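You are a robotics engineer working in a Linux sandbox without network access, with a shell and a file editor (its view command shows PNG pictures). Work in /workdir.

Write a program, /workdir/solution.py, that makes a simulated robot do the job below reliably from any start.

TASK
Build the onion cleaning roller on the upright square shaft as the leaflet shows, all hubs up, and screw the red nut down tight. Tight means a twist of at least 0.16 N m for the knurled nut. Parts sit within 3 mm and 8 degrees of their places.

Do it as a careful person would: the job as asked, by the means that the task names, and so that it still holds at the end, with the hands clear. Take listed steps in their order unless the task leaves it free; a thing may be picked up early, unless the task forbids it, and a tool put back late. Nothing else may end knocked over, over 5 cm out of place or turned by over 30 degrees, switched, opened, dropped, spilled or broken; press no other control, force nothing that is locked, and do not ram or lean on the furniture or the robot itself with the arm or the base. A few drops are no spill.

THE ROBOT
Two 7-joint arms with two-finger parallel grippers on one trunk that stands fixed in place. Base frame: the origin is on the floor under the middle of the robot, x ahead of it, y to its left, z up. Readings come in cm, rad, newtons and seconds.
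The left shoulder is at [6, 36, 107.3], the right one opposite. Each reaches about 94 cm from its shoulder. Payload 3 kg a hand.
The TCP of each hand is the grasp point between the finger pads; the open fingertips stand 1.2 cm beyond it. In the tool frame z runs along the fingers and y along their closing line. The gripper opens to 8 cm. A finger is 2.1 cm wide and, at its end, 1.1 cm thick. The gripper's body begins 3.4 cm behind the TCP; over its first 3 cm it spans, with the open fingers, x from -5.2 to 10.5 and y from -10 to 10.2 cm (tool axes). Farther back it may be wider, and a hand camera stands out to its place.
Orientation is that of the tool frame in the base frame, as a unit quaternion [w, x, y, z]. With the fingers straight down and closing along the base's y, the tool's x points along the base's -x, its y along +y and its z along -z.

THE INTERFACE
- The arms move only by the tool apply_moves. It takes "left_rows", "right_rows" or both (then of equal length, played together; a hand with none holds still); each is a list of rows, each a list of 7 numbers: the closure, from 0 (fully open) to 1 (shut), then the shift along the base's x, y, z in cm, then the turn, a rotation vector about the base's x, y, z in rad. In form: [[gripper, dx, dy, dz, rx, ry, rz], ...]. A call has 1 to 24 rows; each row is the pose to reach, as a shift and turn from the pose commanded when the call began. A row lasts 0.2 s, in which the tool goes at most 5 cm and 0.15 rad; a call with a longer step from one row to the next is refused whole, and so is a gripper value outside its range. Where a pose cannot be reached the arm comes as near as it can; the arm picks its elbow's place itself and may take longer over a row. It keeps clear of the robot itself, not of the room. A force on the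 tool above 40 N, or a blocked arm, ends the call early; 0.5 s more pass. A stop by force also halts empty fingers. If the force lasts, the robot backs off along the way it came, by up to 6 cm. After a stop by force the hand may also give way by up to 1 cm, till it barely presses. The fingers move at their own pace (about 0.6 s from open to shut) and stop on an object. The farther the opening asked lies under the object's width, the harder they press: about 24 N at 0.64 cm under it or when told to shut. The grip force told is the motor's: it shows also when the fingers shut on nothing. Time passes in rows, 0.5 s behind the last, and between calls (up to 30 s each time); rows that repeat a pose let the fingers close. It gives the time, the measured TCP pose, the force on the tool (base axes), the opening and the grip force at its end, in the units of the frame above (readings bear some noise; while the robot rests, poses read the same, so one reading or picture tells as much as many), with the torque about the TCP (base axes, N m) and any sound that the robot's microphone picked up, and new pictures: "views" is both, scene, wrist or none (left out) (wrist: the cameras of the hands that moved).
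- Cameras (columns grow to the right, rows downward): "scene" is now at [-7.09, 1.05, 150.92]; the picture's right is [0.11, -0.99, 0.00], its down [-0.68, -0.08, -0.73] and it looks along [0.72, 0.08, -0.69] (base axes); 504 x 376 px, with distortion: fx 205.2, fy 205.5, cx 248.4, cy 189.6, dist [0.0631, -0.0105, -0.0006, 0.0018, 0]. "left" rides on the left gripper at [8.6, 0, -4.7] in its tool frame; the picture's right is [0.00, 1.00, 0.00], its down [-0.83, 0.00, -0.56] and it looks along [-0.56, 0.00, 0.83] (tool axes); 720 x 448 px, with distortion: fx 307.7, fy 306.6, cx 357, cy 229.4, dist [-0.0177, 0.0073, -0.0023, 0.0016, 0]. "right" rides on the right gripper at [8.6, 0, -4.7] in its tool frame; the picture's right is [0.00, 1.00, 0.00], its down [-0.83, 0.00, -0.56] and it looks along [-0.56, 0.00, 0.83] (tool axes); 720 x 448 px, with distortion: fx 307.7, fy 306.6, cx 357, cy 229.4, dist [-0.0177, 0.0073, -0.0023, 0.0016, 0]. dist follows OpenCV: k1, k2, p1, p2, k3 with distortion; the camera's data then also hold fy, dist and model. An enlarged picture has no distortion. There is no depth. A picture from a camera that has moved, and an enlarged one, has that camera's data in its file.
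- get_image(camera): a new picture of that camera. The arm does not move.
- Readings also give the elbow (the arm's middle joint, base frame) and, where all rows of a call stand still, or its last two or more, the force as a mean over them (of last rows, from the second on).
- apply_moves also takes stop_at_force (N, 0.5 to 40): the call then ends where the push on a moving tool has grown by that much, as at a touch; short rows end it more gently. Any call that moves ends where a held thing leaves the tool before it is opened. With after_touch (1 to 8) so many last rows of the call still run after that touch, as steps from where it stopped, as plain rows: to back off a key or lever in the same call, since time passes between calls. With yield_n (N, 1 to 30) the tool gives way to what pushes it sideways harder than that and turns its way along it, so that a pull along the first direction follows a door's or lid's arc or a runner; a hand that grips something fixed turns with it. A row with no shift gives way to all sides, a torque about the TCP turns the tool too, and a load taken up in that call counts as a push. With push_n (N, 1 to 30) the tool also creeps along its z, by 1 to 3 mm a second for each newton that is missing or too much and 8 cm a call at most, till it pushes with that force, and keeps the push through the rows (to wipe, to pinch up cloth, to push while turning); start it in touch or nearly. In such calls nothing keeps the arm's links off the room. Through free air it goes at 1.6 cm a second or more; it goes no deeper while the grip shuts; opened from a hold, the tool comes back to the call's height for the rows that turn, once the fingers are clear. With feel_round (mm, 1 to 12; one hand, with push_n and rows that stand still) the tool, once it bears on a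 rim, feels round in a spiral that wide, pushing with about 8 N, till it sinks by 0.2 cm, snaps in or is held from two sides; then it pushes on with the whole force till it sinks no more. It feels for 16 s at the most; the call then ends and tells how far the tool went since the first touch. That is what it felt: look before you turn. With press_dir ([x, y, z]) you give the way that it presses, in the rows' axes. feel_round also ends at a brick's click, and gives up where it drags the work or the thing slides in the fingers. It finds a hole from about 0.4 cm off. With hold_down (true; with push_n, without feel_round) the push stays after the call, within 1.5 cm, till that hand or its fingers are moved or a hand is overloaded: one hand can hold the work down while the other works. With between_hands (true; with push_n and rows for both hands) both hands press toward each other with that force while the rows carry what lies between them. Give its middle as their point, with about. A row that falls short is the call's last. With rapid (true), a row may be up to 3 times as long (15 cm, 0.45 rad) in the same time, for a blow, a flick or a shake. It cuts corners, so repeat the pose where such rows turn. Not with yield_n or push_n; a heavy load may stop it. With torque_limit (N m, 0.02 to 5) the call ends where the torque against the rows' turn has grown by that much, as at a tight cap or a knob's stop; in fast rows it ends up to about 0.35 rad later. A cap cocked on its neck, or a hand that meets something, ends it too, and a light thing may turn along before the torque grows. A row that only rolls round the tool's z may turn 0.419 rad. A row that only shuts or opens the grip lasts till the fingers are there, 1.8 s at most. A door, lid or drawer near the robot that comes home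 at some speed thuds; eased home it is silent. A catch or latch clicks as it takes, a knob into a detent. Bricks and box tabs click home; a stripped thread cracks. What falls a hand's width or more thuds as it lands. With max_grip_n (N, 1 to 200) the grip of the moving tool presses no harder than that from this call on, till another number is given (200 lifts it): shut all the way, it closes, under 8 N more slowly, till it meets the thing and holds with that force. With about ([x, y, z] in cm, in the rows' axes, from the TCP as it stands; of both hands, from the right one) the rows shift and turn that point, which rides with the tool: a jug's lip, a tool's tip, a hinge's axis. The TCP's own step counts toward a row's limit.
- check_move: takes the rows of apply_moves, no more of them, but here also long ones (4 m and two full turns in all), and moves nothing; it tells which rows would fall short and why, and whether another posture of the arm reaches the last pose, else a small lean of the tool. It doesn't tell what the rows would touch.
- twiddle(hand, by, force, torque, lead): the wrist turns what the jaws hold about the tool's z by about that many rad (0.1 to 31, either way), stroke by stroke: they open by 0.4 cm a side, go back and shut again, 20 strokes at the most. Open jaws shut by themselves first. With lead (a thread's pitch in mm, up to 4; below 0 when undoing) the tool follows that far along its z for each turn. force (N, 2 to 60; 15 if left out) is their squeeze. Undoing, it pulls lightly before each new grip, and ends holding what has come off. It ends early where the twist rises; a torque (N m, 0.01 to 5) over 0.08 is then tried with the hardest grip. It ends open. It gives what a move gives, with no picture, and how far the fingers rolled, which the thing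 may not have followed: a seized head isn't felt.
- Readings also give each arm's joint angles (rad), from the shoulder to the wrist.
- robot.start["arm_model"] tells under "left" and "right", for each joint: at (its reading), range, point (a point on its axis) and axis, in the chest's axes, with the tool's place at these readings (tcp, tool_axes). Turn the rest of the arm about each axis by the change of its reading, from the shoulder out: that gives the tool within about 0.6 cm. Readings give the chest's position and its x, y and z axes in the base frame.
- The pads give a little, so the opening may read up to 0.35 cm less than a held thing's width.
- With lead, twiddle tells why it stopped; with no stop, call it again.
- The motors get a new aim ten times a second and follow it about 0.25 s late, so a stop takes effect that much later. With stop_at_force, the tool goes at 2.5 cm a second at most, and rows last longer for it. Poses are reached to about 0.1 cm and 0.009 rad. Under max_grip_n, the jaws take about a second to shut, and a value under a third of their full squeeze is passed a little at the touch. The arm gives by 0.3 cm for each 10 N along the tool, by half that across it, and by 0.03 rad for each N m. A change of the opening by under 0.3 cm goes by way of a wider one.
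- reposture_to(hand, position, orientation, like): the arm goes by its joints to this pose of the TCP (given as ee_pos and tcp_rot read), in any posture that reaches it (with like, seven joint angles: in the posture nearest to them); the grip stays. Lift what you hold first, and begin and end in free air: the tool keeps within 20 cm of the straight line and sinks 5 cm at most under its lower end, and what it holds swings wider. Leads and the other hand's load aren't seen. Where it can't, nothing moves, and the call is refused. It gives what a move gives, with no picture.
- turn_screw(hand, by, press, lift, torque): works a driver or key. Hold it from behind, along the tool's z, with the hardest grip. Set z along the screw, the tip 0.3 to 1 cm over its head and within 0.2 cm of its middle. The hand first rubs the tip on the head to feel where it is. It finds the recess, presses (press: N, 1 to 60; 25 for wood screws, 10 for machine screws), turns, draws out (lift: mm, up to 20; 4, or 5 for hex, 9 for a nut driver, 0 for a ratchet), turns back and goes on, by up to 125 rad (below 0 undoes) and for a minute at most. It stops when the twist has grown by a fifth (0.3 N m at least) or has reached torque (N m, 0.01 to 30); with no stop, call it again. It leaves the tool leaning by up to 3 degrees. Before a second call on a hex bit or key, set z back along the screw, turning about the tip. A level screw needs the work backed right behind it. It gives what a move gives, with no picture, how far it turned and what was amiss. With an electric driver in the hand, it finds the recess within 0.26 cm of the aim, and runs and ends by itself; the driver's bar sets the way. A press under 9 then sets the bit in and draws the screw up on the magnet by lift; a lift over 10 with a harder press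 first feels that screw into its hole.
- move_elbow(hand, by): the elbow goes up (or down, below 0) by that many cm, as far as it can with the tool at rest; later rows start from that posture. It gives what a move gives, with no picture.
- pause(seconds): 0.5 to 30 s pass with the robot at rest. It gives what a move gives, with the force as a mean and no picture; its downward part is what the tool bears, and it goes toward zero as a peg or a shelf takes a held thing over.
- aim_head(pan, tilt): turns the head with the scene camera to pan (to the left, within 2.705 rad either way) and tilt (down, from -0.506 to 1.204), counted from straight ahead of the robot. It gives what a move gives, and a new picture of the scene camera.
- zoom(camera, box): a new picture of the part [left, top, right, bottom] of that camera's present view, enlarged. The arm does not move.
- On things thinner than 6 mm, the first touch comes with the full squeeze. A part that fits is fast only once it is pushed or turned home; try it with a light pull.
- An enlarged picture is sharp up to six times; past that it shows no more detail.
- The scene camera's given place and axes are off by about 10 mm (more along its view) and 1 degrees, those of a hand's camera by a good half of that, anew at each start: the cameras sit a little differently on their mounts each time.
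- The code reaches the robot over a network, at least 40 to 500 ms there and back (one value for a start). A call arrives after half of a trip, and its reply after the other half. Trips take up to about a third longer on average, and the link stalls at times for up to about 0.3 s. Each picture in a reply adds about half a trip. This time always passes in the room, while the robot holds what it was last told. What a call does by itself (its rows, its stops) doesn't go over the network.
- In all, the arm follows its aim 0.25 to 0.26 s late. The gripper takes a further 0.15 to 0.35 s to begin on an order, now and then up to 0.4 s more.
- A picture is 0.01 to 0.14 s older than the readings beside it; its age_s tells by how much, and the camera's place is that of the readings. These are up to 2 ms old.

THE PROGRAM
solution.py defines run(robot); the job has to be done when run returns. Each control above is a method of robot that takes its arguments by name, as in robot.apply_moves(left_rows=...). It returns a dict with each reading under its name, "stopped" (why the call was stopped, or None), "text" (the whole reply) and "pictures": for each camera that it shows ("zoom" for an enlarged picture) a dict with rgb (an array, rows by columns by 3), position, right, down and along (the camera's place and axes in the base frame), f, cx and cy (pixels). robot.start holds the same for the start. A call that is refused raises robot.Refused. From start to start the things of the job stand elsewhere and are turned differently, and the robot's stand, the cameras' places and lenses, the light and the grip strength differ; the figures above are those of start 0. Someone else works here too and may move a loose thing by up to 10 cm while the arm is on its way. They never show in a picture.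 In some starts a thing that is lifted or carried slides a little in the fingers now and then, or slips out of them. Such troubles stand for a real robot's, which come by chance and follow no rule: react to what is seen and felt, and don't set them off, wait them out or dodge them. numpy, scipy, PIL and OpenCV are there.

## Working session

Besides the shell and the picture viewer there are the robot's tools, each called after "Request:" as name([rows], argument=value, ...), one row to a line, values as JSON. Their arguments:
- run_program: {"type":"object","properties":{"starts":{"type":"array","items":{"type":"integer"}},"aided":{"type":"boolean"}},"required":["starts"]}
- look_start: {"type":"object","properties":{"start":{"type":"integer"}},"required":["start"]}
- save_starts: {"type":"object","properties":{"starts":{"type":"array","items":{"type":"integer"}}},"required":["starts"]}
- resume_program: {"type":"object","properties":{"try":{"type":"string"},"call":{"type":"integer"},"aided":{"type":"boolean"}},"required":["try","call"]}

Start 0 reads:
t: 0.0
left_ee_pos: [63.52, 19.22, 124.64]
left_tcp_rot: [0.0, 0.0, 1.0, 0.0]
left_wrist_force: [0.1, 0.8, -0.2]
left_wrist_torque: [0.0, 0.02, -0.01]
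left_gripper_width: 7.99
left_grasp_force: 0.0
left_joint angles: [0.202, 0.143, 0.091, 1.438, -0.012, 1.562, 0.293]
left_elbow: [18.27, 32.55, 137.12]
right_ee_pos: [52.34, -30.7, 120.16]
right_tcp_rot: [0.0, 0.0, 1.0, 0.0]
right_wrist_force: [-0.5, -0.8, -0.6]
right_wrist_torque: [-0.02, 0.05, 0.0]
right_gripper_width: 7.99
right_grasp_force: 0.1
right_joint angles: [0.017, -0.3, 0.084, 2.058, 0.024, 1.382, 0.093]
right_elbow: [4.52, -35.36, 140.18]
chest position: [0.0, 0.0, 107.31]
chest axes: [[1.0, 0.0004, 0.0], [-0.0004, 1.0, 0.0], [0.0, 0.0, 1.0]]
head pan, tilt: [0.113, 0.754]
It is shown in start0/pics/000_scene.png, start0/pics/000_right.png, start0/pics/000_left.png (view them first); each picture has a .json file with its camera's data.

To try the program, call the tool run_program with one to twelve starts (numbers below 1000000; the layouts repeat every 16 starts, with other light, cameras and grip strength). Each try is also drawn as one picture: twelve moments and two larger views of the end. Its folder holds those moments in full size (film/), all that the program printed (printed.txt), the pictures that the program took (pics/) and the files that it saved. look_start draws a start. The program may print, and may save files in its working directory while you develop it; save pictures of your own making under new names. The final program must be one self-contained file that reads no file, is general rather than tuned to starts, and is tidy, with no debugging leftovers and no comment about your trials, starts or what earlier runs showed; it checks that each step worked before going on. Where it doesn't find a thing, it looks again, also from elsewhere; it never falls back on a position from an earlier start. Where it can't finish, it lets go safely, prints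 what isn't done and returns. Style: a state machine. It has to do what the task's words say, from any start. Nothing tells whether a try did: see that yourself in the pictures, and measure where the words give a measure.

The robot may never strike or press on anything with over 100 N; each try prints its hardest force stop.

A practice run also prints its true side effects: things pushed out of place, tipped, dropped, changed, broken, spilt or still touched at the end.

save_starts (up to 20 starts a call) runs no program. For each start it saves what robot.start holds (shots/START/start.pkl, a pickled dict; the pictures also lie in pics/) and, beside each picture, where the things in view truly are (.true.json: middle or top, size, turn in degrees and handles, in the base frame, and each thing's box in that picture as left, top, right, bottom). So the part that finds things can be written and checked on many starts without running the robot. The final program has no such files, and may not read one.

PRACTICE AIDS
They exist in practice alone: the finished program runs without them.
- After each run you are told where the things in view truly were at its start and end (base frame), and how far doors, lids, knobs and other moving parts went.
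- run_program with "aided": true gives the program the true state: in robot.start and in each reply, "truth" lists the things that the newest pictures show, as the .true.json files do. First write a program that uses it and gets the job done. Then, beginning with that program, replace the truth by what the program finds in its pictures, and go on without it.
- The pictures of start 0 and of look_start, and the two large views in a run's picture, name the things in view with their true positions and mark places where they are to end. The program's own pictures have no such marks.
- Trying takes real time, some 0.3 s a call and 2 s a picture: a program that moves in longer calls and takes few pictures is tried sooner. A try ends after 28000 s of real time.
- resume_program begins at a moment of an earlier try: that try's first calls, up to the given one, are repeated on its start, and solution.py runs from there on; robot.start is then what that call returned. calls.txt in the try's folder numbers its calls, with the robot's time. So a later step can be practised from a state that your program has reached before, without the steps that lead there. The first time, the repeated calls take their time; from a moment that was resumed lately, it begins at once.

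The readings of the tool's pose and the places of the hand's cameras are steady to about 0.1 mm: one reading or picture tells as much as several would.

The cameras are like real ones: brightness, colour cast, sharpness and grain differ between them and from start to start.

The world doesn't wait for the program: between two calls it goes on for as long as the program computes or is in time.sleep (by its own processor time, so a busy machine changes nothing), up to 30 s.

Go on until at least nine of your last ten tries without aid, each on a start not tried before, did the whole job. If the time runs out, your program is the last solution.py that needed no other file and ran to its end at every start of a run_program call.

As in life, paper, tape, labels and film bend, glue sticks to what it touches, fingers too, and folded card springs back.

```bash
cd /workdir; ls -laR . | head -50; cat start0/pics/*.json; nproc; free -g
```

```text
.:
total 16
drwxr-xr-x  4 agent agent 4096 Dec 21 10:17 .
drwxr-xr-x 22 root  root  4096 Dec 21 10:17 ..
drwxr-xr-x  2 agent agent 4096 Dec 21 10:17 pics
drwxr-xr-x  3 agent agent 4096 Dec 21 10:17 start0

./pics:
total 8
drwxr-xr-x 2 agent agent 4096 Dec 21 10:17 .
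drwxr-xr-x 4 agent agent 4096 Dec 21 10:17 ..

./start0:
total 12
drwxr-xr-x 3 agent agent 4096 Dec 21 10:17 .
drwxr-xr-x 4 agent agent 4096 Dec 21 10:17 ..
drwxr-xr-x 2 agent agent 4096 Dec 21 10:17 pics

./start0/pics:
total 1044
drwxr-xr-x 2 agent agent   4096 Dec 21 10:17 .
drwxr-xr-x 3 agent agent   4096 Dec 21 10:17 ..
-rw-r--r-- 1 agent agent    273 Jan  1  1970 000_left.json
-rw-r--r-- 1 agent agent 401911 Jan  1  1970 000_left.png
-rw-r--r-- 1 agent agent    271 Jan  1  1970 000_right.json
-rw-r--r-- 1 agent agent 396487 Jan  1  1970 000_right.png
-rw-r--r-- 1 agent agent    273 Jan  1  1970 000_scene.json
-rw-r--r-- 1 agent agent 243168 Jan  1  1970 000_scene.png
{"position": [54.98, 19.25, 129.28], "right": [-0.0008, 1.0, -0.0004], "down": [0.8268, 0.0009, 0.5624], "along": [0.5624, 0.0002, -0.8268], "f": 307.7, "cx": 357.0, "cy": 229.4, "fy": 306.6, "dist": [-0.0177, 0.0073, -0.0023, 0.0016, 0], "model": "radial", "age_s": 0.048}{"position": [43.72, -30.7, 124.79], "right": [-0.0007, 1.0, -0.0005], "down": [0.8267, 0.0009, 0.5626], "along": [0.5626, -0.0, -0.8267], "f": 307.7, "cx": 357.0, "cy": 229.4, "fy": 306.6, "dist": [-0.0177, 0.0073, -0.0023, 0.0016, 0], "model": "radial", "age_s": 0.048}{"position": [-7.09, 1.05, 150.92], "right": [0.1135, -0.9935, 0.0], "down": [-0.6806, -0.0778, -0.7286], "along": [0.7238, 0.0827, -0.685], "f": 205.2, "cx": 248.4, "cy": 189.6, "fy": 205.5, "dist": [0.0631, -0.0105, -0.0006, 0.0018, 0], "model": "radial", "age_s": 0.022}2
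               total        used        free      shared  buff/cache   available
Mem:               3           0           3           0           0           3
Swap:              0           0           0
```

View /workdir/start0/pics/000_scene.png

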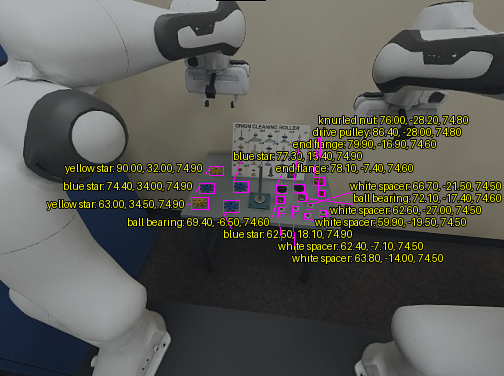

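View /workdir/start0/pics/000_right.png

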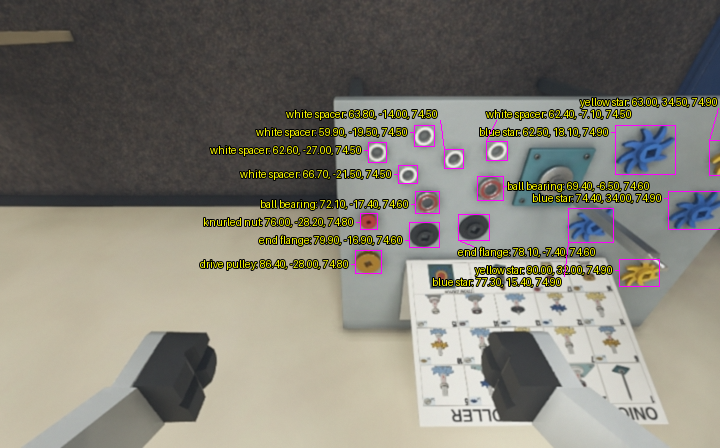

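View /workdir/start0/pics/000_left.png

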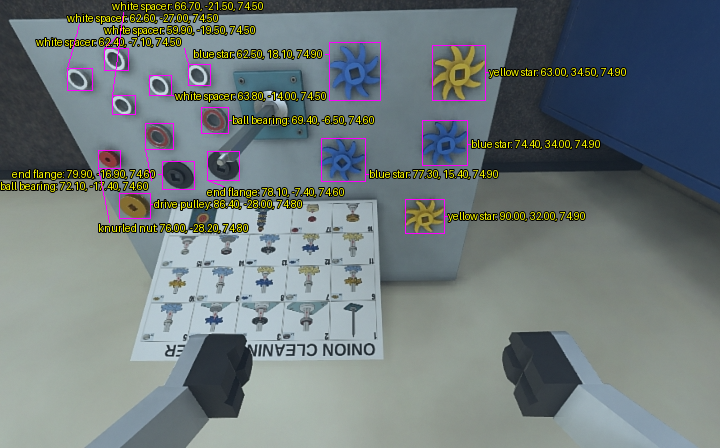

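Request:
save_starts(starts=[0,1,2,3,4,5,6,7,8,9,10,11,12,13,14,15])

```text
shots/0: start.pkl, pics/000_scene.true.json, pics/000_right.true.json, pics/000_left.true.json
shots/1: start.pkl, pics/000_scene.true.json, pics/000_right.true.json, pics/000_left.true.json
shots/2: start.pkl, pics/000_scene.true.json, pics/000_right.true.json, pics/000_left.true.json
shots/3: start.pkl, pics/000_scene.true.json, pics/000_right.true.json, pics/000_left.true.json
shots/4: start.pkl, pics/000_scene.true.json, pics/000_right.true.json, pics/000_left.true.json
shots/5: start.pkl, pics/000_scene.true.json, pics/000_right.true.json, pics/000_left.true.json
shots/6: start.pkl, pics/000_scene.true.json, pics/000_right.true.json, pics/000_left.true.json
shots/7: start.pkl, pics/000_scene.true.json, pics/000_right.true.json, pics/000_left.true.json
shots/8: start.pkl, pics/000_scene.true.json, pics/000_right.true.json, pics/000_left.true.json
shots/9: start.pkl, pics/000_scene.true.json, pics/000_right.true.json, pics/000_left.true.json
shots/10: start.pkl, pics/000_scene.true.json, pics/000_right.true.json, pics/000_left.true.json
shots/11: start.pkl, pics/000_scene.true.json, pics/000_right.true.json, pics/000_left.true.json
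shots/12: start.pkl, pics/000_scene.true.json, pics/000_right.true.json, pics/000_left.true.json
shots/13: start.pkl, pics/000_scene.true.json, pics/000_right.true.json, pics/000_left.true.json
shots/14: start.pkl, pics/000_scene.true.json, pics/000_right.true.json, pics/000_left.true.json
shots/15: start.pkl, pics/000_scene.true.json, pics/000_right.true.json, pics/000_left.true.json
```

Request:
look_start(start=1)

```text
t: 0.0
left_ee_pos: [51.35, 19.43, 124.25]
left_tcp_rot: [0.0, 0.0, 1.0, 0.0]
left_wrist_force: [-0.3, 0.0, 0.4]
left_wrist_torque: [-0.01, 0.0, 0.05]
left_gripper_width: 7.99
left_grasp_force: 0.0
left_joint angles: [0.209, -0.241, 0.122, 1.894, 0.03, 1.487, 0.326]
left_elbow: [6.24, 34.99, 140.01]
right_ee_pos: [57.16, -35.47, 120.01]
right_tcp_rot: [0.0, 0.0, 1.0, 0.0]
right_wrist_force: [0.2, 0.4, -0.6]
right_wrist_torque: [-0.01, 0.01, -0.01]
right_gripper_width: 8.04
right_grasp_force: 0.0
right_joint angles: [0.037, -0.161, -0.024, 1.92, -0.003, 1.382, 0.014]
right_elbow: [9.29, -36.18, 139.67]
chest position: [0.0, 0.0, 107.3]
chest axes: [[1.0, 0.0, 0.0], [0.0, 1.0, 0.0], [0.0, 0.0, 1.0]]
head pan, tilt: [0.065, 0.721]
pictures: runs/002_start1/pics/000_scene.png, runs/002_start1/pics/000_right.png, runs/002_start1/pics/000_left.png
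```

```bash
cd /workdir; ls shots/0 shots/0/pics; python3 -c "
import json
for c in ['scene','left']:
    d=json.load(open('shots/0/pics/000_%s.true.json'%c))
    print(type(d))
    for t in (d if isinstance(d,list) else d.items()): print(t)
import pickle
s=pickle.load(open('shots/0/start.pkl','rb'))
for k,v in s.items():
    if k!='pictures': print(k,':',v)
for k,v in s['pictures'].items(): print(k,{a:(b if a!='rgb' else b.shape) for a,b in v.items()})
"; python3 -V; python3 -c "import cv2,scipy,numpy;print(cv2.__version__,scipy.__version__,numpy.__version__)"; pip list 2>/dev/null
```

```text
shots/0:
pics
start.pkl

shots/0/pics:
000_left.json
000_left.png
000_left.true.json
000_right.json
000_right.png
000_right.true.json
000_scene.json
000_scene.png
000_scene.true.json
<class 'dict'>
('time_s', 0.0)
('things', [{'name': 'ball bearing', 'centre': [69.4, -6.5, 74.6], 'size': [4.2, 4.2, 1.2], 'yaw': -62.0, 'tilt': 0, 'foot_top_z': [74.0, 75.2], 'box': [276, 196, 284, 203]}, {'name': 'end flange', 'centre': [78.1, -7.4, 74.6], 'size': [5.8, 5.8, 1.3], 'yaw': -111.0, 'tilt': 0, 'foot_top_z': [74.0, 75.3], 'box': [276, 185, 287, 193]}, {'name': 'blue star', 'centre': [62.5, 18.1, 74.9], 'size': [8.2, 8.2, 1.8], 'yaw': -75.0, 'tilt': 0, 'foot_top_z': [74.0, 75.8], 'box': [223, 200, 239, 212]}, {'name': 'white spacer', 'centre': [62.4, -7.1, 74.5], 'size': [3.0, 3.0, 1.1], 'yaw': -69.0, 'tilt': 0, 'foot_top_z': [74.0, 75.1], 'box': [278, 207, 285, 213]}, {'name': 'yellow star', 'centre': [63.0, 34.5, 74.9], 'size': [8.2, 8.2, 1.8], 'yaw': -83.0, 'tilt': 0, 'foot_top_z': [74.0, 75.8], 'box': [191, 197, 208, 209]}, {'name': 'white spacer', 'centre': [63.8, -14.0, 74.5], 'size': [3.0, 3.0, 1.1], 'yaw': -104.0, 'tilt': 0, 'foot_top_z': [74.0, 75.1], 'box': [292, 206, 299, 211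]}, {'name': 'blue star', 'centre': [74.4, 34.0, 74.9], 'size': [8.2, 8.2, 1.8], 'yaw': -77.0, 'tilt': 0, 'foot_top_z': [74.0, 75.8], 'box': [199, 183, 214, 193]}, {'name': 'white spacer', 'centre': [59.9, -19.5, 74.5], 'size': [3.0, 3.0, 1.1], 'yaw': -85.0, 'tilt': 0, 'foot_top_z': [74.0, 75.1], 'box': [304, 213, 311, 219]}, {'name': 'yellow star', 'centre': [90.0, 32.0, 74.9], 'size': [8.2, 8.2, 1.8], 'yaw': -78.0, 'tilt': 0, 'foot_top_z': [74.0, 75.8], 'box': [209, 166, 223, 175]}, {'name': 'white spacer', 'centre': [62.6, -27.0, 74.5], 'size': [3.0, 3.0, 1.1], 'yaw': -94.0, 'tilt': 0, 'foot_top_z': [74.0, 75.1], 'box': [319, 210, 326, 216]}, {'name': 'blue star', 'centre': [77.3, 15.4, 74.9], 'size': [8.2, 8.2, 1.8], 'yaw': -49.0, 'tilt': 0, 'foot_top_z': [74.0, 75.8], 'box': [233, 181, 248, 192]}, {'name': 'end flange', 'centre': [79.9, -16.9, 74.6], 'size': [5.8, 5.8, 1.3], 'yaw': -96.0, 'tilt': 0, 'foot_top_z': [74.0, 75.3], 'box': [293, 184, 304, 192]}, {'name': 'ball bearing', 'centre': [72.1, -17.4, 74.6], 'size': [4.2, 4.2, 1.2], 'yaw': -86.0, 'tilt': 0, 'foot_top_z': [74.0, 75.2], 'box': [297, 193, 306, 201]}, {'name': 'white spacer', 'centre': [66.7, -21.5, 74.5], 'size': [3.0, 3.0, 1.1], 'yaw': -89.0, 'tilt': 0, 'foot_top_z': [74.0, 75.1], 'box': [307, 203, 313, 209]}, {'name': 'drive pulley', 'centre': [86.4, -28.0, 74.8], 'size': [5.2, 5.2, 1.6], 'yaw': -63.0, 'tilt': 0, 'foot_top_z': [74.0, 75.6], 'box': [313, 177, 324, 185]}, {'name': 'knurled nut', 'centre': [76.0, -28.2, 74.8], 'size': [3.2, 3.2, 1.6], 'yaw': 94.0, 'tilt': 0, 'foot_top_z': [74.0, 75.6], 'box': [318, 190, 324, 196]}])
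<class 'dict'>
('time_s', 0.0)
('things', [{'name': 'ball bearing', 'centre': [69.4, -6.5, 74.6], 'size': [4.2, 4.2, 1.2], 'yaw': -62.0, 'tilt': 0, 'foot_top_z': [74.0, 75.2], 'box': [201, 107, 228, 133]}, {'name': 'end flange', 'centre': [78.1, -7.4, 74.6], 'size': [5.8, 5.8, 1.3], 'yaw': -111.0, 'tilt': 0, 'foot_top_z': [74.0, 75.3], 'box': [207, 151, 239, 180]}, {'name': 'blue star', 'centre': [62.5, 18.1, 74.9], 'size': [8.2, 8.2, 1.8], 'yaw': -75.0, 'tilt': 0, 'foot_top_z': [74.0, 75.8], 'box': [329, 42, 380, 100]}, {'name': 'white spacer', 'centre': [62.4, -7.1, 74.5], 'size': [3.0, 3.0, 1.1], 'yaw': -69.0, 'tilt': 0, 'foot_top_z': [74.0, 75.1], 'box': [188, 64, 210, 85]}, {'name': 'yellow star', 'centre': [63.0, 34.5, 74.9], 'size': [8.2, 8.2, 1.8], 'yaw': -83.0, 'tilt': 0, 'foot_top_z': [74.0, 75.8], 'box': [432, 45, 485, 100]}, {'name': 'white spacer', 'centre': [63.8, -14.0, 74.5], 'size': [3.0, 3.0, 1.1], 'yaw': -104.0, 'tilt': 0, 'foot_top_z': [74.0, 75.1], 'box': [149, 75, 171, 95]}, {'name': 'blue star', 'centre': [74.4, 34.0, 74.9], 'size': [8.2, 8.2, 1.8], 'yaw': -77.0, 'tilt': 0, 'foot_top_z': [74.0, 75.8], 'box': [422, 120, 467, 165]}, {'name': 'white spacer', 'centre': [59.9, -19.5, 74.5], 'size': [3.0, 3.0, 1.1], 'yaw': -85.0, 'tilt': 0, 'foot_top_z': [74.0, 75.1], 'box': [104, 48, 128, 70]}, {'name': 'yellow star', 'centre': [90.0, 32.0, 74.9], 'size': [8.2, 8.2, 1.8], 'yaw': -78.0, 'tilt': 0, 'foot_top_z': [74.0, 75.8], 'box': [405, 199, 444, 233]}, {'name': 'white spacer', 'centre': [62.6, -27.0, 74.5], 'size': [3.0, 3.0, 1.1], 'yaw': -94.0, 'tilt': 0, 'foot_top_z': [74.0, 75.1], 'box': [67, 68, 92, 90]}, {'name': 'blue star', 'centre': [77.3, 15.4, 74.9], 'size': [8.2, 8.2, 1.8], 'yaw': -49.0, 'tilt': 0, 'foot_top_z': [74.0, 75.8], 'box': [321, 138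, 365, 181]}, {'name': 'end flange', 'centre': [79.9, -16.9, 74.6], 'size': [5.8, 5.8, 1.3], 'yaw': -96.0, 'tilt': 0, 'foot_top_z': [74.0, 75.3], 'box': [162, 161, 194, 189]}, {'name': 'ball bearing', 'centre': [72.1, -17.4, 74.6], 'size': [4.2, 4.2, 1.2], 'yaw': -86.0, 'tilt': 0, 'foot_top_z': [74.0, 75.2], 'box': [145, 123, 173, 149]}, {'name': 'white spacer', 'centre': [66.7, -21.5, 74.5], 'size': [3.0, 3.0, 1.1], 'yaw': -89.0, 'tilt': 0, 'foot_top_z': [74.0, 75.1], 'box': [112, 95, 135, 114]}, {'name': 'drive pulley', 'centre': [86.4, -28.0, 74.8], 'size': [5.2, 5.2, 1.6], 'yaw': -63.0, 'tilt': 0, 'foot_top_z': [74.0, 75.6], 'box': [119, 193, 150, 218]}, {'name': 'knurled nut', 'centre': [76.0, -28.2, 74.8], 'size': [3.2, 3.2, 1.6], 'yaw': 94.0, 'tilt': 0, 'foot_top_z': [74.0, 75.6], 'box': [98, 150, 120, 168]}])
stopped : None
text : t: 0.0
left_ee_pos: [63.52, 19.22, 124.64]
left_tcp_rot: [0.0, 0.0, 1.0, 0.0]
left_wrist_force: [0.1, 0.8, -0.2]
left_wrist_torque: [0.0, 0.02, -0.01]
left_gripper_width: 7.99
left_grasp_force: 0.0
left_joint angles: [0.202, 0.143, 0.091, 1.438, -0.012, 1.562, 0.293]
left_elbow: [18.27, 32.55, 137.12]
right_ee_pos: [52.34, -30.7, 120.16]
right_tcp_rot: [0.0, 0.0, 1.0, 0.0]
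right_wrist_force: [-0.5, -0.8, -0.6]
right_wrist_torque: [-0.02, 0.05, 0.0]
right_gripper_width: 7.99
right_grasp_force: 0.1
right_joint angles: [0.017, -0.3, 0.084, 2.058, 0.024, 1.382, 0.093]
right_elbow: [4.52, -35.36, 140.18]
chest position: [0.0, 0.0, 107.31]
chest axes: [[1.0, 0.0004, 0.0], [-0.0004, 1.0, 0.0], [0.0, 0.0, 1.0]]
head pan, tilt: [0.113, 0.754]
t : 0.0
left_ee_pos : [63.52, 19.22, 124.64]
left_tcp_rot : [0.0, 0.0, 1.0, 0.0]
left_wrist_force : [0.1, 0.8, -0.2]
left_wrist_torque : [0.0, 0.02, -0.01]
left_gripper_width : 7.99
left_grasp_force : 0.0
left_joint angles : [0.202, 0.143, 0.091, 1.438, -0.012, 1.562, 0.293]
left_elbow : [18.27, 32.55, 137.12]
right_ee_pos : [52.34, -30.7, 120.16]
right_tcp_rot : [0.0, 0.0, 1.0, 0.0]
right_wrist_force : [-0.5, -0.8, -0.6]
right_wrist_torque : [-0.02, 0.05, 0.0]
right_gripper_width : 7.99
right_grasp_force : 0.1
right_joint angles : [0.017, -0.3, 0.084, 2.058, 0.024, 1.382, 0.093]
right_elbow : [4.52, -35.36, 140.18]
chest position : [0.0, 0.0, 107.31]
chest axes : [[1.0, 0.0004, 0.0], [-0.0004, 1.0, 0.0], [0.0, 0.0, 1.0]]
head pan, tilt : [0.113, 0.754]
arm_model : {'left': {'at': [0.20298, 0.14277, 0.09006, 1.43745, -0.01274, 1.56172, 0.29269], 'range': [[-2.86234, 2.86234], [-1.72788, 1.72788], [-2.86234, 2.86234], [0.10472, 3.03687], [-2.86234, 2.86234], [-0.57596, 3.12414], [-3.64774, 2.07694]], 'point': [[6.0, 36.0, 0.0], [6.0, 36.0, 0.0], [10.41, 35.09, 31.28], [18.22, 32.73, 30.11], [55.09, 21.74, 38.01], [55.09, 21.74, 38.01], [63.52, 19.21, 27.31]], 'axis': [[0.0, 0.0, -1.0], [0.2016, 0.9795, 0.0], [-0.1394, 0.0287, -0.9898], [0.288, 0.9576, -0.0128], [-0.9576, 0.2881, 0.009], [0.2881, 0.9576, -0.0001], [0.0, 0.0001, 1.0]], 'slides': [False, False, False, False, False, False, False], 'tcp': [63.52, 19.21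, 17.31], 'tool_axes': [[-1.0, -0.0004, 0.0], [-0.0004, 1.0, -0.0001], [0.0, -0.0001, -1.0]]}, 'right': {'at': [0.0171, -0.29985, 0.08343, 2.05774, 0.02496, 1.38282, 0.0918], 'range': [[-2.86234, 2.86234], [-1.72788, 1.72788], [-2.86234, 2.86234], [0.10472, 3.03687], [-2.86234, 2.86234], [-0.57596, 3.12414], [-3.64774, 2.07694]], 'point': [[6.0, -36.0, 0.0], [6.0, -36.0, 0.0], [-3.33, -36.16, 30.19], [4.51, -35.34, 32.62], [43.59, -31.52, 33.55], [43.59, -31.52, 33.55], [52.35, -30.71, 22.85]], 'axis': [[0.0, 0.0, 1.0], [-0.017, 0.9999, 0.0], [-0.2954, -0.005, 0.9554], [-0.0966, 0.995, -0.0246], [0.9782, 0.0904, -0.1869], [-0.092, 0.9958, 0.0], [0.0, 0.0, -1.0]], 'slides': [False, False, False, False, False, False, False], 'tcp': [52.35, -30.71, 12.85], 'tool_axes': [[-1.0, -0.0004, 0.0], [-0.0004, 1.0, 0.0], [0.0, 0.0, -1.0]]}}
scene {'position': array([ -7.09,   1.05, 150.92]), 'right': array([ 0.1135, -0.9935,  0.    ]), 'down': array([-0.6806, -0.0778, -0.7286]), 'along': array([ 0.7238,  0.0827, -0.685 ]), 'f': 205.2, 'cx': 248.4, 'cy': 189.6, 'fy': 205.5, 'dist': array([ 0.0631, -0.0105, -0.0006,  0.0018,  0.    ]), 'model': 'radial', 'age_s': 0.022, 'rgb': (376, 504, 3)}
right {'position': array([ 43.72, -30.7 , 124.79]), 'right': array([-7.e-04,  1.e+00, -5.e-04]), 'down': array([0.8267, 0.0009, 0.5626]), 'along': array([ 0.5626, -0.    , -0.8267]), 'f': 307.7, 'cx': 357.0, 'cy': 229.4, 'fy': 306.6, 'dist': array([-0.0177,  0.0073, -0.0023,  0.0016,  0.    ]), 'model': 'radial', 'age_s': 0.048, 'rgb': (448, 720, 3)}
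left {'position': array([ 54.98,  19.25, 129.28]), 'right': array([-8.e-04,  1.e+00, -4.e-04]), 'down': array([0.8268, 0.0009, 0.5624]), 'along': array([ 5.624e-01,  2.000e-04, -8.268e-01]), 'f': 307.7, 'cx': 357.0, 'cy': 229.4, 'fy': 306.6, 'dist': array([-0.0177,  0.0073, -0.0023,  0.0016,  0.    ]), 'model': 'radial', 'age_s': 0.048, 'rgb': (448, 720, 3)}
Python 3.13.15
4.12.0 1.16.1 2.3.5
```

View /workdir/runs/002_start1/pics/000_scene.png

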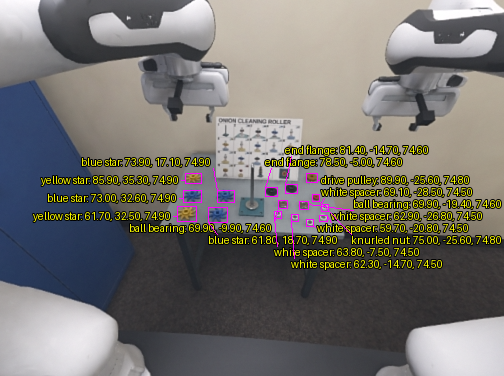

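View /workdir/shots/1/pics/000_left.png

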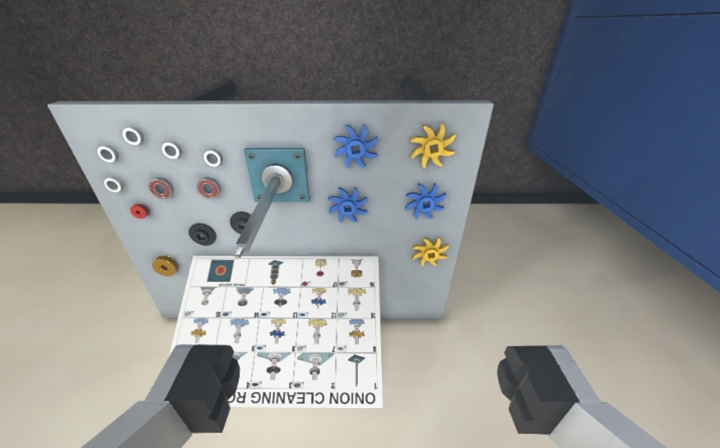

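```bash
cd /workdir; python3 -c "
import json,pickle
for s in range(16):
    seen={}
    for c in ['scene','left','right']:
        d=json.load(open('shots/%d/pics/000_%s.true.json'%(s,c)))
        for t in d['things']: seen[(t['name'],tuple(t['centre']))]=t
    st=pickle.load(open('shots/%d/start.pkl'%s,'rb'))
    print(s,len(seen),st['left_ee_pos'],st['right_ee_pos'],st['head pan, tilt'],st['chest position'],st['pictures']['scene']['position'], st['pictures']['left']['f'], st['pictures']['right']['f'])
    print('   ',' | '.join('%s %s %d'%(k[0].split()[0][:3]+k[0].split()[1][:3],list(k[1]),seen[k]['yaw']) for k in sorted(seen)))
"
cat > solution.py <<'EOF'
import numpy as np, cv2
def run(robot):
    s=robot.start
    print(s.keys())
    print(s.get('truth'))
    r=robot.zoom(camera='scene',box=[225,115,315,185])
    print(r['text'])
    r=robot.zoom(camera='scene',box=[230,160,290,220])
    r=robot.zoom(camera='left',box=[120,190,390,370])
    r=robot.zoom(camera='left',box=[250,260,390,350])
    r=robot.zoom(camera='left',box=[130,260,270,350])
    r=robot.zoom(camera='left',box=[250,195,390,285])
    r=robot.zoom(camera='left',box=[140,195,280,285])
    r=robot.zoom(camera='left',box=[190,60,330,190])
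    r=robot.zoom(camera='left',box=[310,30,490,190])
    r=robot.zoom(camera='right',box=[345,115,515,285])
    print(r['text'])
    print({k:(v if k!='rgb' else v.shape) for k,v in r['pictures']['zoom'].items()})
EOF
```

```text
0 16 [63.52, 19.22, 124.64] [52.34, -30.7, 120.16] [0.113, 0.754] [0.0, 0.0, 107.31] [ -7.09   1.05 150.92] 307.7 307.7
    balbea [69.4, -6.5, 74.6] -62 | balbea [72.1, -17.4, 74.6] -86 | blusta [62.5, 18.1, 74.9] -75 | blusta [74.4, 34.0, 74.9] -77 | blusta [77.3, 15.4, 74.9] -49 | dripul [86.4, -28.0, 74.8] -63 | endfla [78.1, -7.4, 74.6] -111 | endfla [79.9, -16.9, 74.6] -96 | knunut [76.0, -28.2, 74.8] 94 | whispa [59.9, -19.5, 74.5] -85 | whispa [62.4, -7.1, 74.5] -69 | whispa [62.6, -27.0, 74.5] -94 | whispa [63.8, -14.0, 74.5] -104 | whispa [66.7, -21.5, 74.5] -89 | yelsta [63.0, 34.5, 74.9] -83 | yelsta [90.0, 32.0, 74.9] -78
1 16 [51.35, 19.43, 124.25] [57.16, -35.47, 120.01] [0.065, 0.721] [0.0, 0.0, 107.3] [ -6.87   0.61 151.24] 307.7 307.7
    balbea [69.9, -19.4, 74.6] -76 | balbea [69.9, -9.9, 74.6] -73 | blusta [61.8, 18.7, 74.9] -81 | blusta [73.0, 32.6, 74.9] -81 | blusta [73.9, 17.1, 74.9] -82 | dripul [89.9, -25.6, 74.8] -50 | endfla [78.5, -5.0, 74.6] -112 | endfla [81.4, -14.7, 74.6] -81 | knunut [75.0, -25.6, 74.8] 100 | whispa [59.7, -20.8, 74.5] -88 | whispa [62.3, -14.7, 74.5] -89 | whispa [62.9, -26.8, 74.5] -122 | whispa [63.8, -7.5, 74.5] -80 | whispa [69.1, -28.5, 74.5] -102 | yelsta [61.7, 32.5, 74.9] -75 | yelsta [85.9, 35.3, 74.9] -78
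2 16 [54.56, 15.03, 123.42] [53.68, -29.75, 116.78] [-0.003, 0.74] [0.0, -0.0, 107.31] [-6.9500e+00 -3.0000e-02  1.5106e+02] 307.7 307.7
    balbea [68.1, -8.8, 74.6] -98 | balbea [70.2, -15.3, 74.6] -75 | blusta [62.2, 16.7, 74.9] -69 | blusta [75.0, 31.0, 74.9] -75 | blusta [75.9, 17.9, 74.9] -85 | dripul [84.8, -25.9, 74.8] -65 | endfla [79.1, -17.8, 74.6] -93 | endfla [81.1, -8.5, 74.6] -105 | knunut [75.4, -27.5, 74.8] 122 | whispa [58.6, -6.9, 74.5] -102 | whispa [59.0, -28.6, 74.5] -102 | whispa [59.8, -14.9, 74.5] -92 | whispa [62.3, -20.2, 74.5] -113 | whispa [66.2, -26.8, 74.5] -108 | yelsta [63.3, 31.2, 74.9] -76 | yelsta [89.3, 32.8, 74.9] -64
3 16 [54.08, 22.93, 117.74] [49.77, -25.81, 126.04] [0.094, 0.742] [0.0, -0.01, 107.32] [ -7.     0.89 151.05] 307.7 307.7
    balbea [68.7, -8.1, 74.6] -83 | balbea [69.6, -16.1, 74.6] -102 | blusta [63.8, 18.6, 74.9] -83 | blusta [75.8, 32.9, 74.9] -86 | blusta [80.3, 21.4, 74.9] -82 | dripul [91.6, -26.3, 74.8] -104 | endfla [77.9, -17.4, 74.6] -120 | endfla [77.9, -6.3, 74.6] -124 | knunut [75.3, -27.8, 74.8] 54 | whispa [58.3, -3.1, 74.5] -87 | whispa [58.9, -15.8, 74.5] -84 | whispa [60.6, -9.0, 74.5] -91 | whispa [61.8, -25.0, 74.5] -81 | whispa [69.2, -26.8, 74.5] -125 | yelsta [62.8, 31.3, 74.9] -97 | yelsta [92.2, 29.9, 74.9] -89
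4 16 [62.9, 24.13, 116.96] [51.92, -33.16, 123.06] [0.103, 0.747] [0.02, -0.01, 107.3] [ -7.03   0.97 150.99] 307.7 307.7
    balbea [69.5, -8.4, 74.6] -95 | balbea [71.5, -17.4, 74.6] -65 | blusta [62.9, 17.9, 74.9] -77 | blusta [75.1, 31.0, 74.9] -77 | blusta [78.6, 19.7, 74.9] -89 | dripul [90.8, -24.3, 74.8] -101 | endfla [80.0, -20.0, 74.6] -102 | endfla [80.6, -4.8, 74.6] -79 | knunut [82.4, -27.8, 74.8] 58 | whispa [58.4, -21.3, 74.5] -101 | whispa [58.5, -1.8, 74.5] -100 | whispa [60.1, -28.1, 74.5] -86 | whispa [63.2, -14.8, 74.5] -109 | whispa [70.2, -27.3, 74.5] -116 | yelsta [63.3, 34.4, 74.9] -77 | yelsta [89.0, 34.9, 74.9] -92
5 16 [56.27, 18.29, 115.44] [62.01, -30.27, 116.47] [0.028, 0.733] [-0.0, -0.01, 107.29] [ -6.92   0.26 151.14] 307.7 307.7
    balbea [68.8, -7.9, 74.6] -85 | balbea [69.9, -19.6, 74.6] -89 | blusta [62.5, 16.9, 74.9] -72 | blusta [75.4, 33.4, 74.9] -70 | blusta [77.9, 18.9, 74.9] -51 | dripul [85.0, -28.4, 74.8] -69 | endfla [77.6, -14.2, 74.6] -109 | endfla [78.3, -3.1, 74.6] -117 | knunut [68.1, -13.7, 74.8] 82 | whispa [57.9, -15.8, 74.5] -94 | whispa [59.8, -4.5, 74.5] -98 | whispa [60.3, -9.7, 74.5] -109 | whispa [61.6, -26.4, 74.5] -139 | whispa [77.6, -24.7, 74.5] -79 | yelsta [64.0, 33.7, 74.9] -93 | yelsta [87.9, 34.7, 74.9] -93
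6 16 [58.6, 22.65, 124.81] [49.51, -28.04, 125.35] [0.091, 0.731] [-0.02, -0.01, 107.29] [ -6.95   0.87 151.14] 307.7 307.7
    balbea [69.6, -7.0, 74.6] -72 | balbea [69.8, -15.5, 74.6] -74 | blusta [62.3, 17.0, 74.9] -71 | blusta [73.9, 31.3, 74.9] -79 | blusta [79.6, 11.3, 74.9] -70 | dripul [87.9, -27.1, 74.8] -101 | endfla [77.2, -5.9, 74.6] -77 | endfla [79.3, -15.8, 74.6] -112 | knunut [74.8, -24.3, 74.8] 106 | whispa [59.4, -3.3, 74.5] -72 | whispa [60.4, -15.8, 74.5] -72 | whispa [61.1, -9.0, 74.5] -83 | whispa [62.3, -29.6, 74.5] -118 | whispa [68.4, -26.9, 74.5] -72 | yelsta [62.6, 30.3, 74.9] -85 | yelsta [88.8, 34.9, 74.9] -80
7 16 [49.01, 18.99, 125.8] [54.69, -33.93, 126.1] [0.113, 0.742] [0.0, 0.01, 107.3] [ -7.01   1.07 151.05] 307.7 307.7
    balbea [70.2, -18.5, 74.6] -104 | balbea [71.2, -10.0, 74.6] -83 | blusta [62.0, 18.2, 74.9] -81 | blusta [74.7, 31.5, 74.9] -65 | blusta [81.0, 19.4, 74.9] -97 | dripul [89.6, -27.3, 74.8] -70 | endfla [79.1, -4.5, 74.6] -93 | endfla [83.8, -17.1, 74.6] -82 | knunut [80.4, -29.1, 74.8] 76 | whispa [59.2, -11.4, 74.5] -104 | whispa [61.5, -19.3, 74.5] -79 | whispa [62.0, -24.6, 74.5] -89 | whispa [65.2, -7.9, 74.5] -67 | whispa [74.3, -29.2, 74.5] -99 | yelsta [62.3, 32.8, 74.9] -94 | yelsta [91.6, 33.1, 74.9] -70
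8 16 [52.84, 16.19, 124.84] [50.39, -33.16, 119.21] [0.112, 0.764] [0.02, 0.0, 107.29] [ -7.14   1.04 150.83] 307.7 307.7
    balbea [68.7, -17.5, 74.6] -106 | balbea [72.1, -10.1, 74.6] -94 | blusta [61.1, 16.5, 74.9] -75 | blusta [75.5, 30.9, 74.9] -81 | blusta [76.8, 19.5, 74.9] -95 | dripul [90.5, -25.9, 74.8] -75 | endfla [80.1, -17.5, 74.6] -100 | endfla [80.4, -7.9, 74.6] -110 | knunut [80.5, -26.7, 74.8] 95 | whispa [59.8, -27.5, 74.5] -92 | whispa [59.9, -12.4, 74.5] -98 | whispa [61.0, -6.0, 74.5] -63 | whispa [61.2, -20.8, 74.5] -130 | whispa [73.3, -24.4, 74.5] -86 | yelsta [62.9, 30.0, 74.9] -77 | yelsta [94.1, 30.9, 74.9] -76
9 16 [54.73, 19.89, 119.34] [44.32, -28.22, 122.08] [0.073, 0.756] [-0.01, -0.01, 107.29] [ -7.06   0.68 150.92] 307.7 307.7
    balbea [69.2, -16.3, 74.6] -81 | balbea [70.5, -7.1, 74.6] -86 | blusta [62.5, 16.7, 74.9] -78 | blusta [74.6, 30.0, 74.9] -94 | blusta [81.0, 7.2, 74.9] -68 | dripul [86.0, -26.0, 74.8] -63 | endfla [77.8, -13.4, 74.6] -80 | endfla [80.3, -3.9, 74.6] -87 | knunut [74.4, -29.6, 74.8] 67 | whispa [59.8, -14.2, 74.5] -99 | whispa [60.4, -8.0, 74.5] -89 | whispa [60.7, -28.2, 74.5] -83 | whispa [63.2, -20.4, 74.5] -65 | whispa [76.2, -22.8, 74.5] -94 | yelsta [62.7, 28.5, 74.9] -89 | yelsta [91.6, 34.3, 74.9] -75
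10 16 [50.89, 17.09, 119.09] [60.34, -26.25, 122.25] [0.08, 0.728] [0.01, -0.0, 107.3] [ -6.92   0.76 151.19] 307.7 307.7
    balbea [70.1, -10.1, 74.6] -81 | balbea [70.5, -18.6, 74.6] -93 | blusta [61.6, 18.4, 74.9] -77 | blusta [75.5, 34.4, 74.9] -76 | blusta [78.9, 19.4, 74.9] -55 | dripul [88.4, -27.0, 74.8] -66 | endfla [77.5, -7.8, 74.6] -91 | endfla [79.0, -17.5, 74.6] -89 | knunut [80.4, -24.0, 74.8] 78 | whispa [60.0, -8.1, 74.5] -87 | whispa [61.5, -19.3, 74.5] -85 | whispa [61.5, -14.4, 74.5] -86 | whispa [62.5, -25.0, 74.5] -123 | whispa [68.7, -28.3, 74.5] -132 | yelsta [63.4, 31.9, 74.9] -98 | yelsta [91.5, 33.3, 74.9] -80
11 16 [53.56, 19.38, 124.96] [57.78, -38.27, 123.13] [0.014, 0.728] [0.01, 0.02, 107.3] [-6.8900e+00  1.4000e-01  1.5117e+02] 307.7 307.7
    balbea [70.2, -17.8, 74.6] -103 | balbea [72.8, -7.5, 74.6] -89 | blusta [62.9, 17.6, 74.9] -70 | blusta [75.4, 31.9, 74.9] -77 | blusta [77.5, 20.4, 74.9] -95 | dripul [89.5, -26.9, 74.8] -110 | endfla [81.3, -15.7, 74.6] -122 | endfla [81.4, -2.2, 74.6] -94 | knunut [79.5, -27.0, 74.8] 121 | whispa [58.9, -14.7, 74.5] -80 | whispa [61.2, -20.7, 74.5] -94 | whispa [62.5, -29.0, 74.5] -88 | whispa [64.8, -7.2, 74.5] -80 | whispa [68.9, -28.8, 74.5] -127 | yelsta [63.7, 34.0, 74.9] -93 | yelsta [92.7, 34.3, 74.9] -85
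12 16 [63.65, 24.31, 120.93] [60.07, -31.92, 115.95] [-0.007, 0.604] [-0.0, 0.01, 107.29] [-6.3300e+00 -6.0000e-02  1.5239e+02] 307.7 307.7
    balbea [68.4, -10.8, 74.6] -87 | balbea [71.6, -18.5, 74.6] -73 | blusta [61.3, 16.3, 74.9] -74 | blusta [73.9, 33.9, 74.9] -60 | blusta [74.5, 20.4, 74.9] -94 | dripul [87.6, -27.0, 74.8] -57 | endfla [79.4, -2.0, 74.6] -93 | endfla [80.2, -12.4, 74.6] -85 | knunut [78.9, -27.8, 74.8] 112 | whispa [59.0, -17.7, 74.5] -92 | whispa [59.7, -4.2, 74.5] -114 | whispa [60.1, -10.7, 74.5] -95 | whispa [61.7, -24.5, 74.5] -116 | whispa [68.3, -24.5, 74.5] -98 | yelsta [62.0, 31.7, 74.9] -84 | yelsta [87.7, 34.0, 74.9] -101
13 16 [54.54, 13.15, 123.58] [48.94, -28.9, 117.11] [0.016, 0.735] [0.0, 0.01, 107.29] [-6.9200e+00  1.5000e-01  1.5111e+02] 307.7 307.7
    balbea [69.0, -17.6, 74.6] -70 | balbea [69.9, -10.5, 74.6] -84 | blusta [62.6, 17.3, 74.9] -80 | blusta [75.9, 21.3, 74.9] -77 | blusta [76.1, 33.1, 74.9] -88 | dripul [88.5, -25.7, 74.8] -113 | endfla [78.1, -3.6, 74.6] -123 | endfla [79.9, -16.8, 74.6] -78 | knunut [76.2, -24.3, 74.8] 96 | whispa [58.4, -29.6, 74.5] -111 | whispa [60.3, -7.0, 74.5] -114 | whispa [61.0, -20.4, 74.5] -98 | whispa [61.7, -13.3, 74.5] -107 | whispa [70.2, -26.7, 74.5] -97 | yelsta [61.4, 29.1, 74.9] -87 | yelsta [90.6, 31.3, 74.9] -73
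14 16 [48.04, 6.6, 120.53] [49.04, -38.39, 118.82] [-0.298, 0.841] [0.01, -0.0, 107.31] [ -7.93  -2.6  150.13] 307.7 307.7
    balbea [44.0, -17.8, 74.6] -173 | balbea [62.8, -30.9, 74.6] -138 | blusta [77.7, -13.8, 74.9] -171 | blusta [80.9, -28.7, 74.9] 180 | blusta [91.9, -25.3, 74.9] -162 | dripul [33.9, -38.4, 74.8] 167 | endfla [44.2, -27.2, 74.6] -161 | endfla [54.2, -25.4, 74.6] -162 | knunut [36.0, -25.7, 74.8] -6 | whispa [31.8, -10.9, 74.5] 169 | whispa [37.4, -17.7, 74.5] 169 | whispa [40.9, -8.5, 74.5] -168 | whispa [48.1, -10.7, 74.5] 163 | whispa [54.5, -15.1, 74.5] 172 | yelsta [90.2, -11.4, 74.9] -164 | yelsta [92.8, -43.6, 74.9] -179
15 16 [64.19, 23.69, 121.08] [53.51, -25.94, 125.8] [0.066, 0.75] [0.0, -0.0, 107.3] [ -7.03   0.61 150.96] 307.7 307.7
    balbea [69.3, 2.6, 74.6] -80 | balbea [70.5, -9.1, 74.6] -96 | blusta [63.0, 27.5, 74.9] -75 | blusta [74.9, 25.2, 74.9] -97 | blusta [75.5, 41.2, 74.9] -85 | dripul [86.5, -18.0, 74.8] -88 | endfla [78.1, -4.6, 74.6] -112 | endfla [80.1, 7.9, 74.6] -104 | knunut [74.4, -17.6, 74.8] 86 | whispa [58.4, -9.5, 74.5] -86 | whispa [58.9, -2.2, 74.5] -103 | whispa [59.2, -18.6, 74.5] -91 | whispa [61.0, 3.9, 74.5] -94 | whispa [68.5, -16.4, 74.5] -115 | yelsta [63.6, 39.0, 74.9] -98 | yelsta [90.2, 43.9, 74.9] -68
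```

Request:
run_program(starts=[0], aided=true)

```text
start 0: the program ran to its end; ended at 3 s after 10 calls; force stops 0; side effects: none; picture: runs/003_start0/film.png
truly, at the start (base frame, cm): ball bearing middle [69.4, -6.5, 74.6], turned -62.0 degrees; end flange middle [78.1, -7.4, 74.6], turned -111.0 degrees; blue star middle [62.5, 18.1, 74.9], turned -75.0 degrees; white spacer middle [62.4, -7.1, 74.5], turned -69.0 degrees; yellow star middle [63.0, 34.5, 74.9], turned -83.0 degrees; white spacer middle [63.8, -14.0, 74.5], turned -104.0 degrees; blue star middle [74.4, 34.0, 74.9], turned -77.0 degrees; white spacer middle [59.9, -19.5, 74.5], turned -85.0 degrees; yellow star middle [90.0, 32.0, 74.9], turned -78.0 degrees; white spacer middle [62.6, -27.0, 74.5], turned -94.0 degrees; blue star middle [77.3, 15.4, 74.9], turned -49.0 degrees; end flange middle [79.9, -16.9, 74.6], turned -96.0 degrees; ball bearing middle [72.1, -17.4, 74.6], turned -86.0 degrees; white spacer middle [66.7, -21.5, 74.5], turned -89.0 degrees; drive pulley middle [86.4, -28.0, 74.8], turned -63.0 degrees; knurled nut middle [76.0, -28.2, 74.8], turned 94.0 degrees
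truly, at the end (base frame, cm): ball bearing middle [69.4, -6.5, 74.6], turned -62.0 degrees; end flange middle [78.1, -7.4, 74.6], turned -111.0 degrees; blue star middle [62.5, 18.1, 74.9], turned -75.0 degrees; white spacer middle [62.4, -7.1, 74.5], turned -69.0 degrees; yellow star middle [63.0, 34.5, 74.9], turned -83.0 degrees; white spacer middle [63.8, -14.0, 74.5], turned -104.0 degrees; blue star middle [74.4, 34.0, 74.9], turned -77.0 degrees; white spacer middle [59.9, -19.5, 74.5], turned -85.0 degrees; yellow star middle [90.0, 32.0, 74.9], turned -78.0 degrees; white spacer middle [62.6, -27.0, 74.5], turned -94.0 degrees; blue star middle [77.3, 15.4, 74.9], turned -49.0 degrees; end flange middle [79.9, -16.9, 74.6], turned -96.0 degrees; ball bearing middle [72.1, -17.4, 74.6], turned -86.0 degrees; white spacer middle [66.7, -21.5, 74.5], turned -89.0 degrees; drive pulley middle [86.4, -28.0, 74.8], turned -63.0 degrees; knurled nut middle [76.0, -28.2, 74.8], turned 94.0 degrees
', 'arm_model'])
[{'name': 'ball bearing', 'centre': [69.4, -6.5, 74.6], 'size': [4.2, 4.2, 1.2], 'yaw': -62.0, 'tilt': 0, 'foot_top_z': [74.0, 75.2]}, {'name': 'end flange', 'centre': [78.1, -7.4, 74.6], 'size': [5.8, 5.8, 1.3], 'yaw': -111.0, 'tilt': 0, 'foot_top_z': [74.0, 75.3]}, {'name': 'blue star', 'centre': [62.5, 18.1, 74.9], 'size': [8.2, 8.2, 1.8], 'yaw': -75.0, 'tilt': 0, 'foot_top_z': [74.0, 75.8]}, {'name': 'white spacer', 'centre': [62.4, -7.1, 74.5], 'size': [3.0, 3.0, 1.1], 'yaw': -69.0, 'tilt': 0, 'foot_top_z': [74.0, 75.1]}, {'name': 'yellow star', 'centre': [63.0, 34.5, 74.9], 'size': [8.2, 8.2, 1.8], 'yaw': -83.0, 'tilt': 0, 'foot_top_z': [74.0, 75.8]}, {'name': 'white spacer', 'centre': [63.8, -14.0, 74.5], 'size': [3.0, 3.0, 1.1], 'yaw': -104.0, 'tilt':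 0, 'foot_top_z': [74.0, 75.1]}, {'name': 'blue star', 'centre': [74.4, 34.0, 74.9], 'size': [8.2, 8.2, 1.8], 'yaw': -77.0, 'tilt': 0, 'foot_top_z': [74.0, 75.8]}, {'name': 'white spacer', 'centre': [59.9, -19.5, 74.5], 'size': [3.0, 3.0, 1.1], 'yaw': -85.0, 'tilt': 0, 'foot_top_z': [74.0, 75.1]}, {'name': 'yellow star', 'centre': [90.0, 32.0, 74.9], 'size': [8.2, 8.2, 1.8], 'yaw': -78.0, 'tilt': 0, 'foot_top_z': [74.0, 75.8]}, {'name': 'white spacer', 'centre': [62.6, -27.0, 74.5], 'size': [3.0, 3.0, 1.1], 'yaw': -94.0, 'tilt': 0, 'foot_top_z': [74.0, 75.1]}, {'name': 'blue star', 'centre': [77.3, 15.4, 74.9], 'size': [8.2, 8.2, 1.8], 'yaw': -49.0, 'tilt': 0, 'foot_top_z': [74.0, 75.8]}, {'name': 'end flange', 'centre': [79.9, -16.9, 74.6], 'size': [5.8, 5.8, 1.3], 'yaw': -96.0, 'tilt': 0, 'foot_top_z': [74.0, 75.3]}, {'name': 'ball bearing', 'centre': [72.1, -17.4, 74.6], 'size': [4.2, 4.2, 1.2], 'yaw': -86.0, 'tilt': 0, 'foot_top_z': [74.0, 75.2]}, {'name': 'white spacer', 'centre': [66.7, -21.5, 74.5], 'size': [3.0, 3.0, 1.1], 'yaw': -89.0, 'tilt': 0, 'foot_top_z': [74.0, 75.1]}, {'name': 'drive pulley', 'centre': [86.4, -28.0, 74.8], 'size': [5.2, 5.2, 1.6], 'yaw': -63.0, 'tilt': 0, 'foot_top_z': [74.0, 75.6]}, {'name': 'knurled nut', 'centre': [76.0, -28.2, 74.8], 'size': [3.2, 3.2, 1.6], 'yaw': 94.0, 'tilt': 0, 'foot_top_z': [74.0, 75.6]}]
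5.43 times; it has an f, cx and cy of its own
2.63 times; it has an f, cx and cy of its own
{'position': array([ 43.71, -30.72, 124.8 ]), 'right': array([-7.e-04,  1.e+00, -5.e-04]), 'down': array([0.8267, 0.0009, 0.5627]), 'along': array([ 0.5627, -0.    , -0.8267]), 'f': 809.5, 'cx': 167.4, 'cy': 302.0, 'age_s': 0.043, 'rgb': (450, 720, 3)}
```

```bash
cd /workdir; ls -R runs/003_start0; cat runs/003_start0/calls.txt; cat runs/003_start0/pics/001*.json
```

```text
runs/003_start0:
calls.txt
film
film.png
pics
printed.txt
solution.py

runs/003_start0/film:
00_0s.png
01_0s.png
02_0s.png
03_0s.png
04_0s.png
05_0s.png
06_3s.png
07_3s.png
08_3s.png
09_3s.png
10_3s.png
11_3s.png

runs/003_start0/pics:
000_left.json
000_left.png
000_right.json
000_right.png
000_scene.json
000_scene.png
001_zoom.json
001_zoom.png
002_zoom.json
002_zoom.png
003_zoom.json
003_zoom.png
004_zoom.json
004_zoom.png
005_zoom.json
005_zoom.png
006_zoom.json
006_zoom.png
007_zoom.json
007_zoom.png
008_zoom.json
008_zoom.png
009_zoom.json
009_zoom.png
010_zoom.json
010_zoom.png
1 0.2 s zoom
2 0.5 s zoom
3 0.8 s zoom
4 1.1 s zoom
5 1.4 s zoom
6 1.7 s zoom
7 2.0 s zoom
8 2.3 s zoom
9 2.6 s zoom
10 2.9 s zoom
{"position": [-7.09, 1.05, 150.92], "right": [0.1131, -0.9936, 0.0], "down": [-0.6806, -0.0775, -0.7286], "along": [0.7239, 0.0824, -0.685], "f": 1114.4, "cx": 136.3, "cy": 400.9, "age_s": 0.035}
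```

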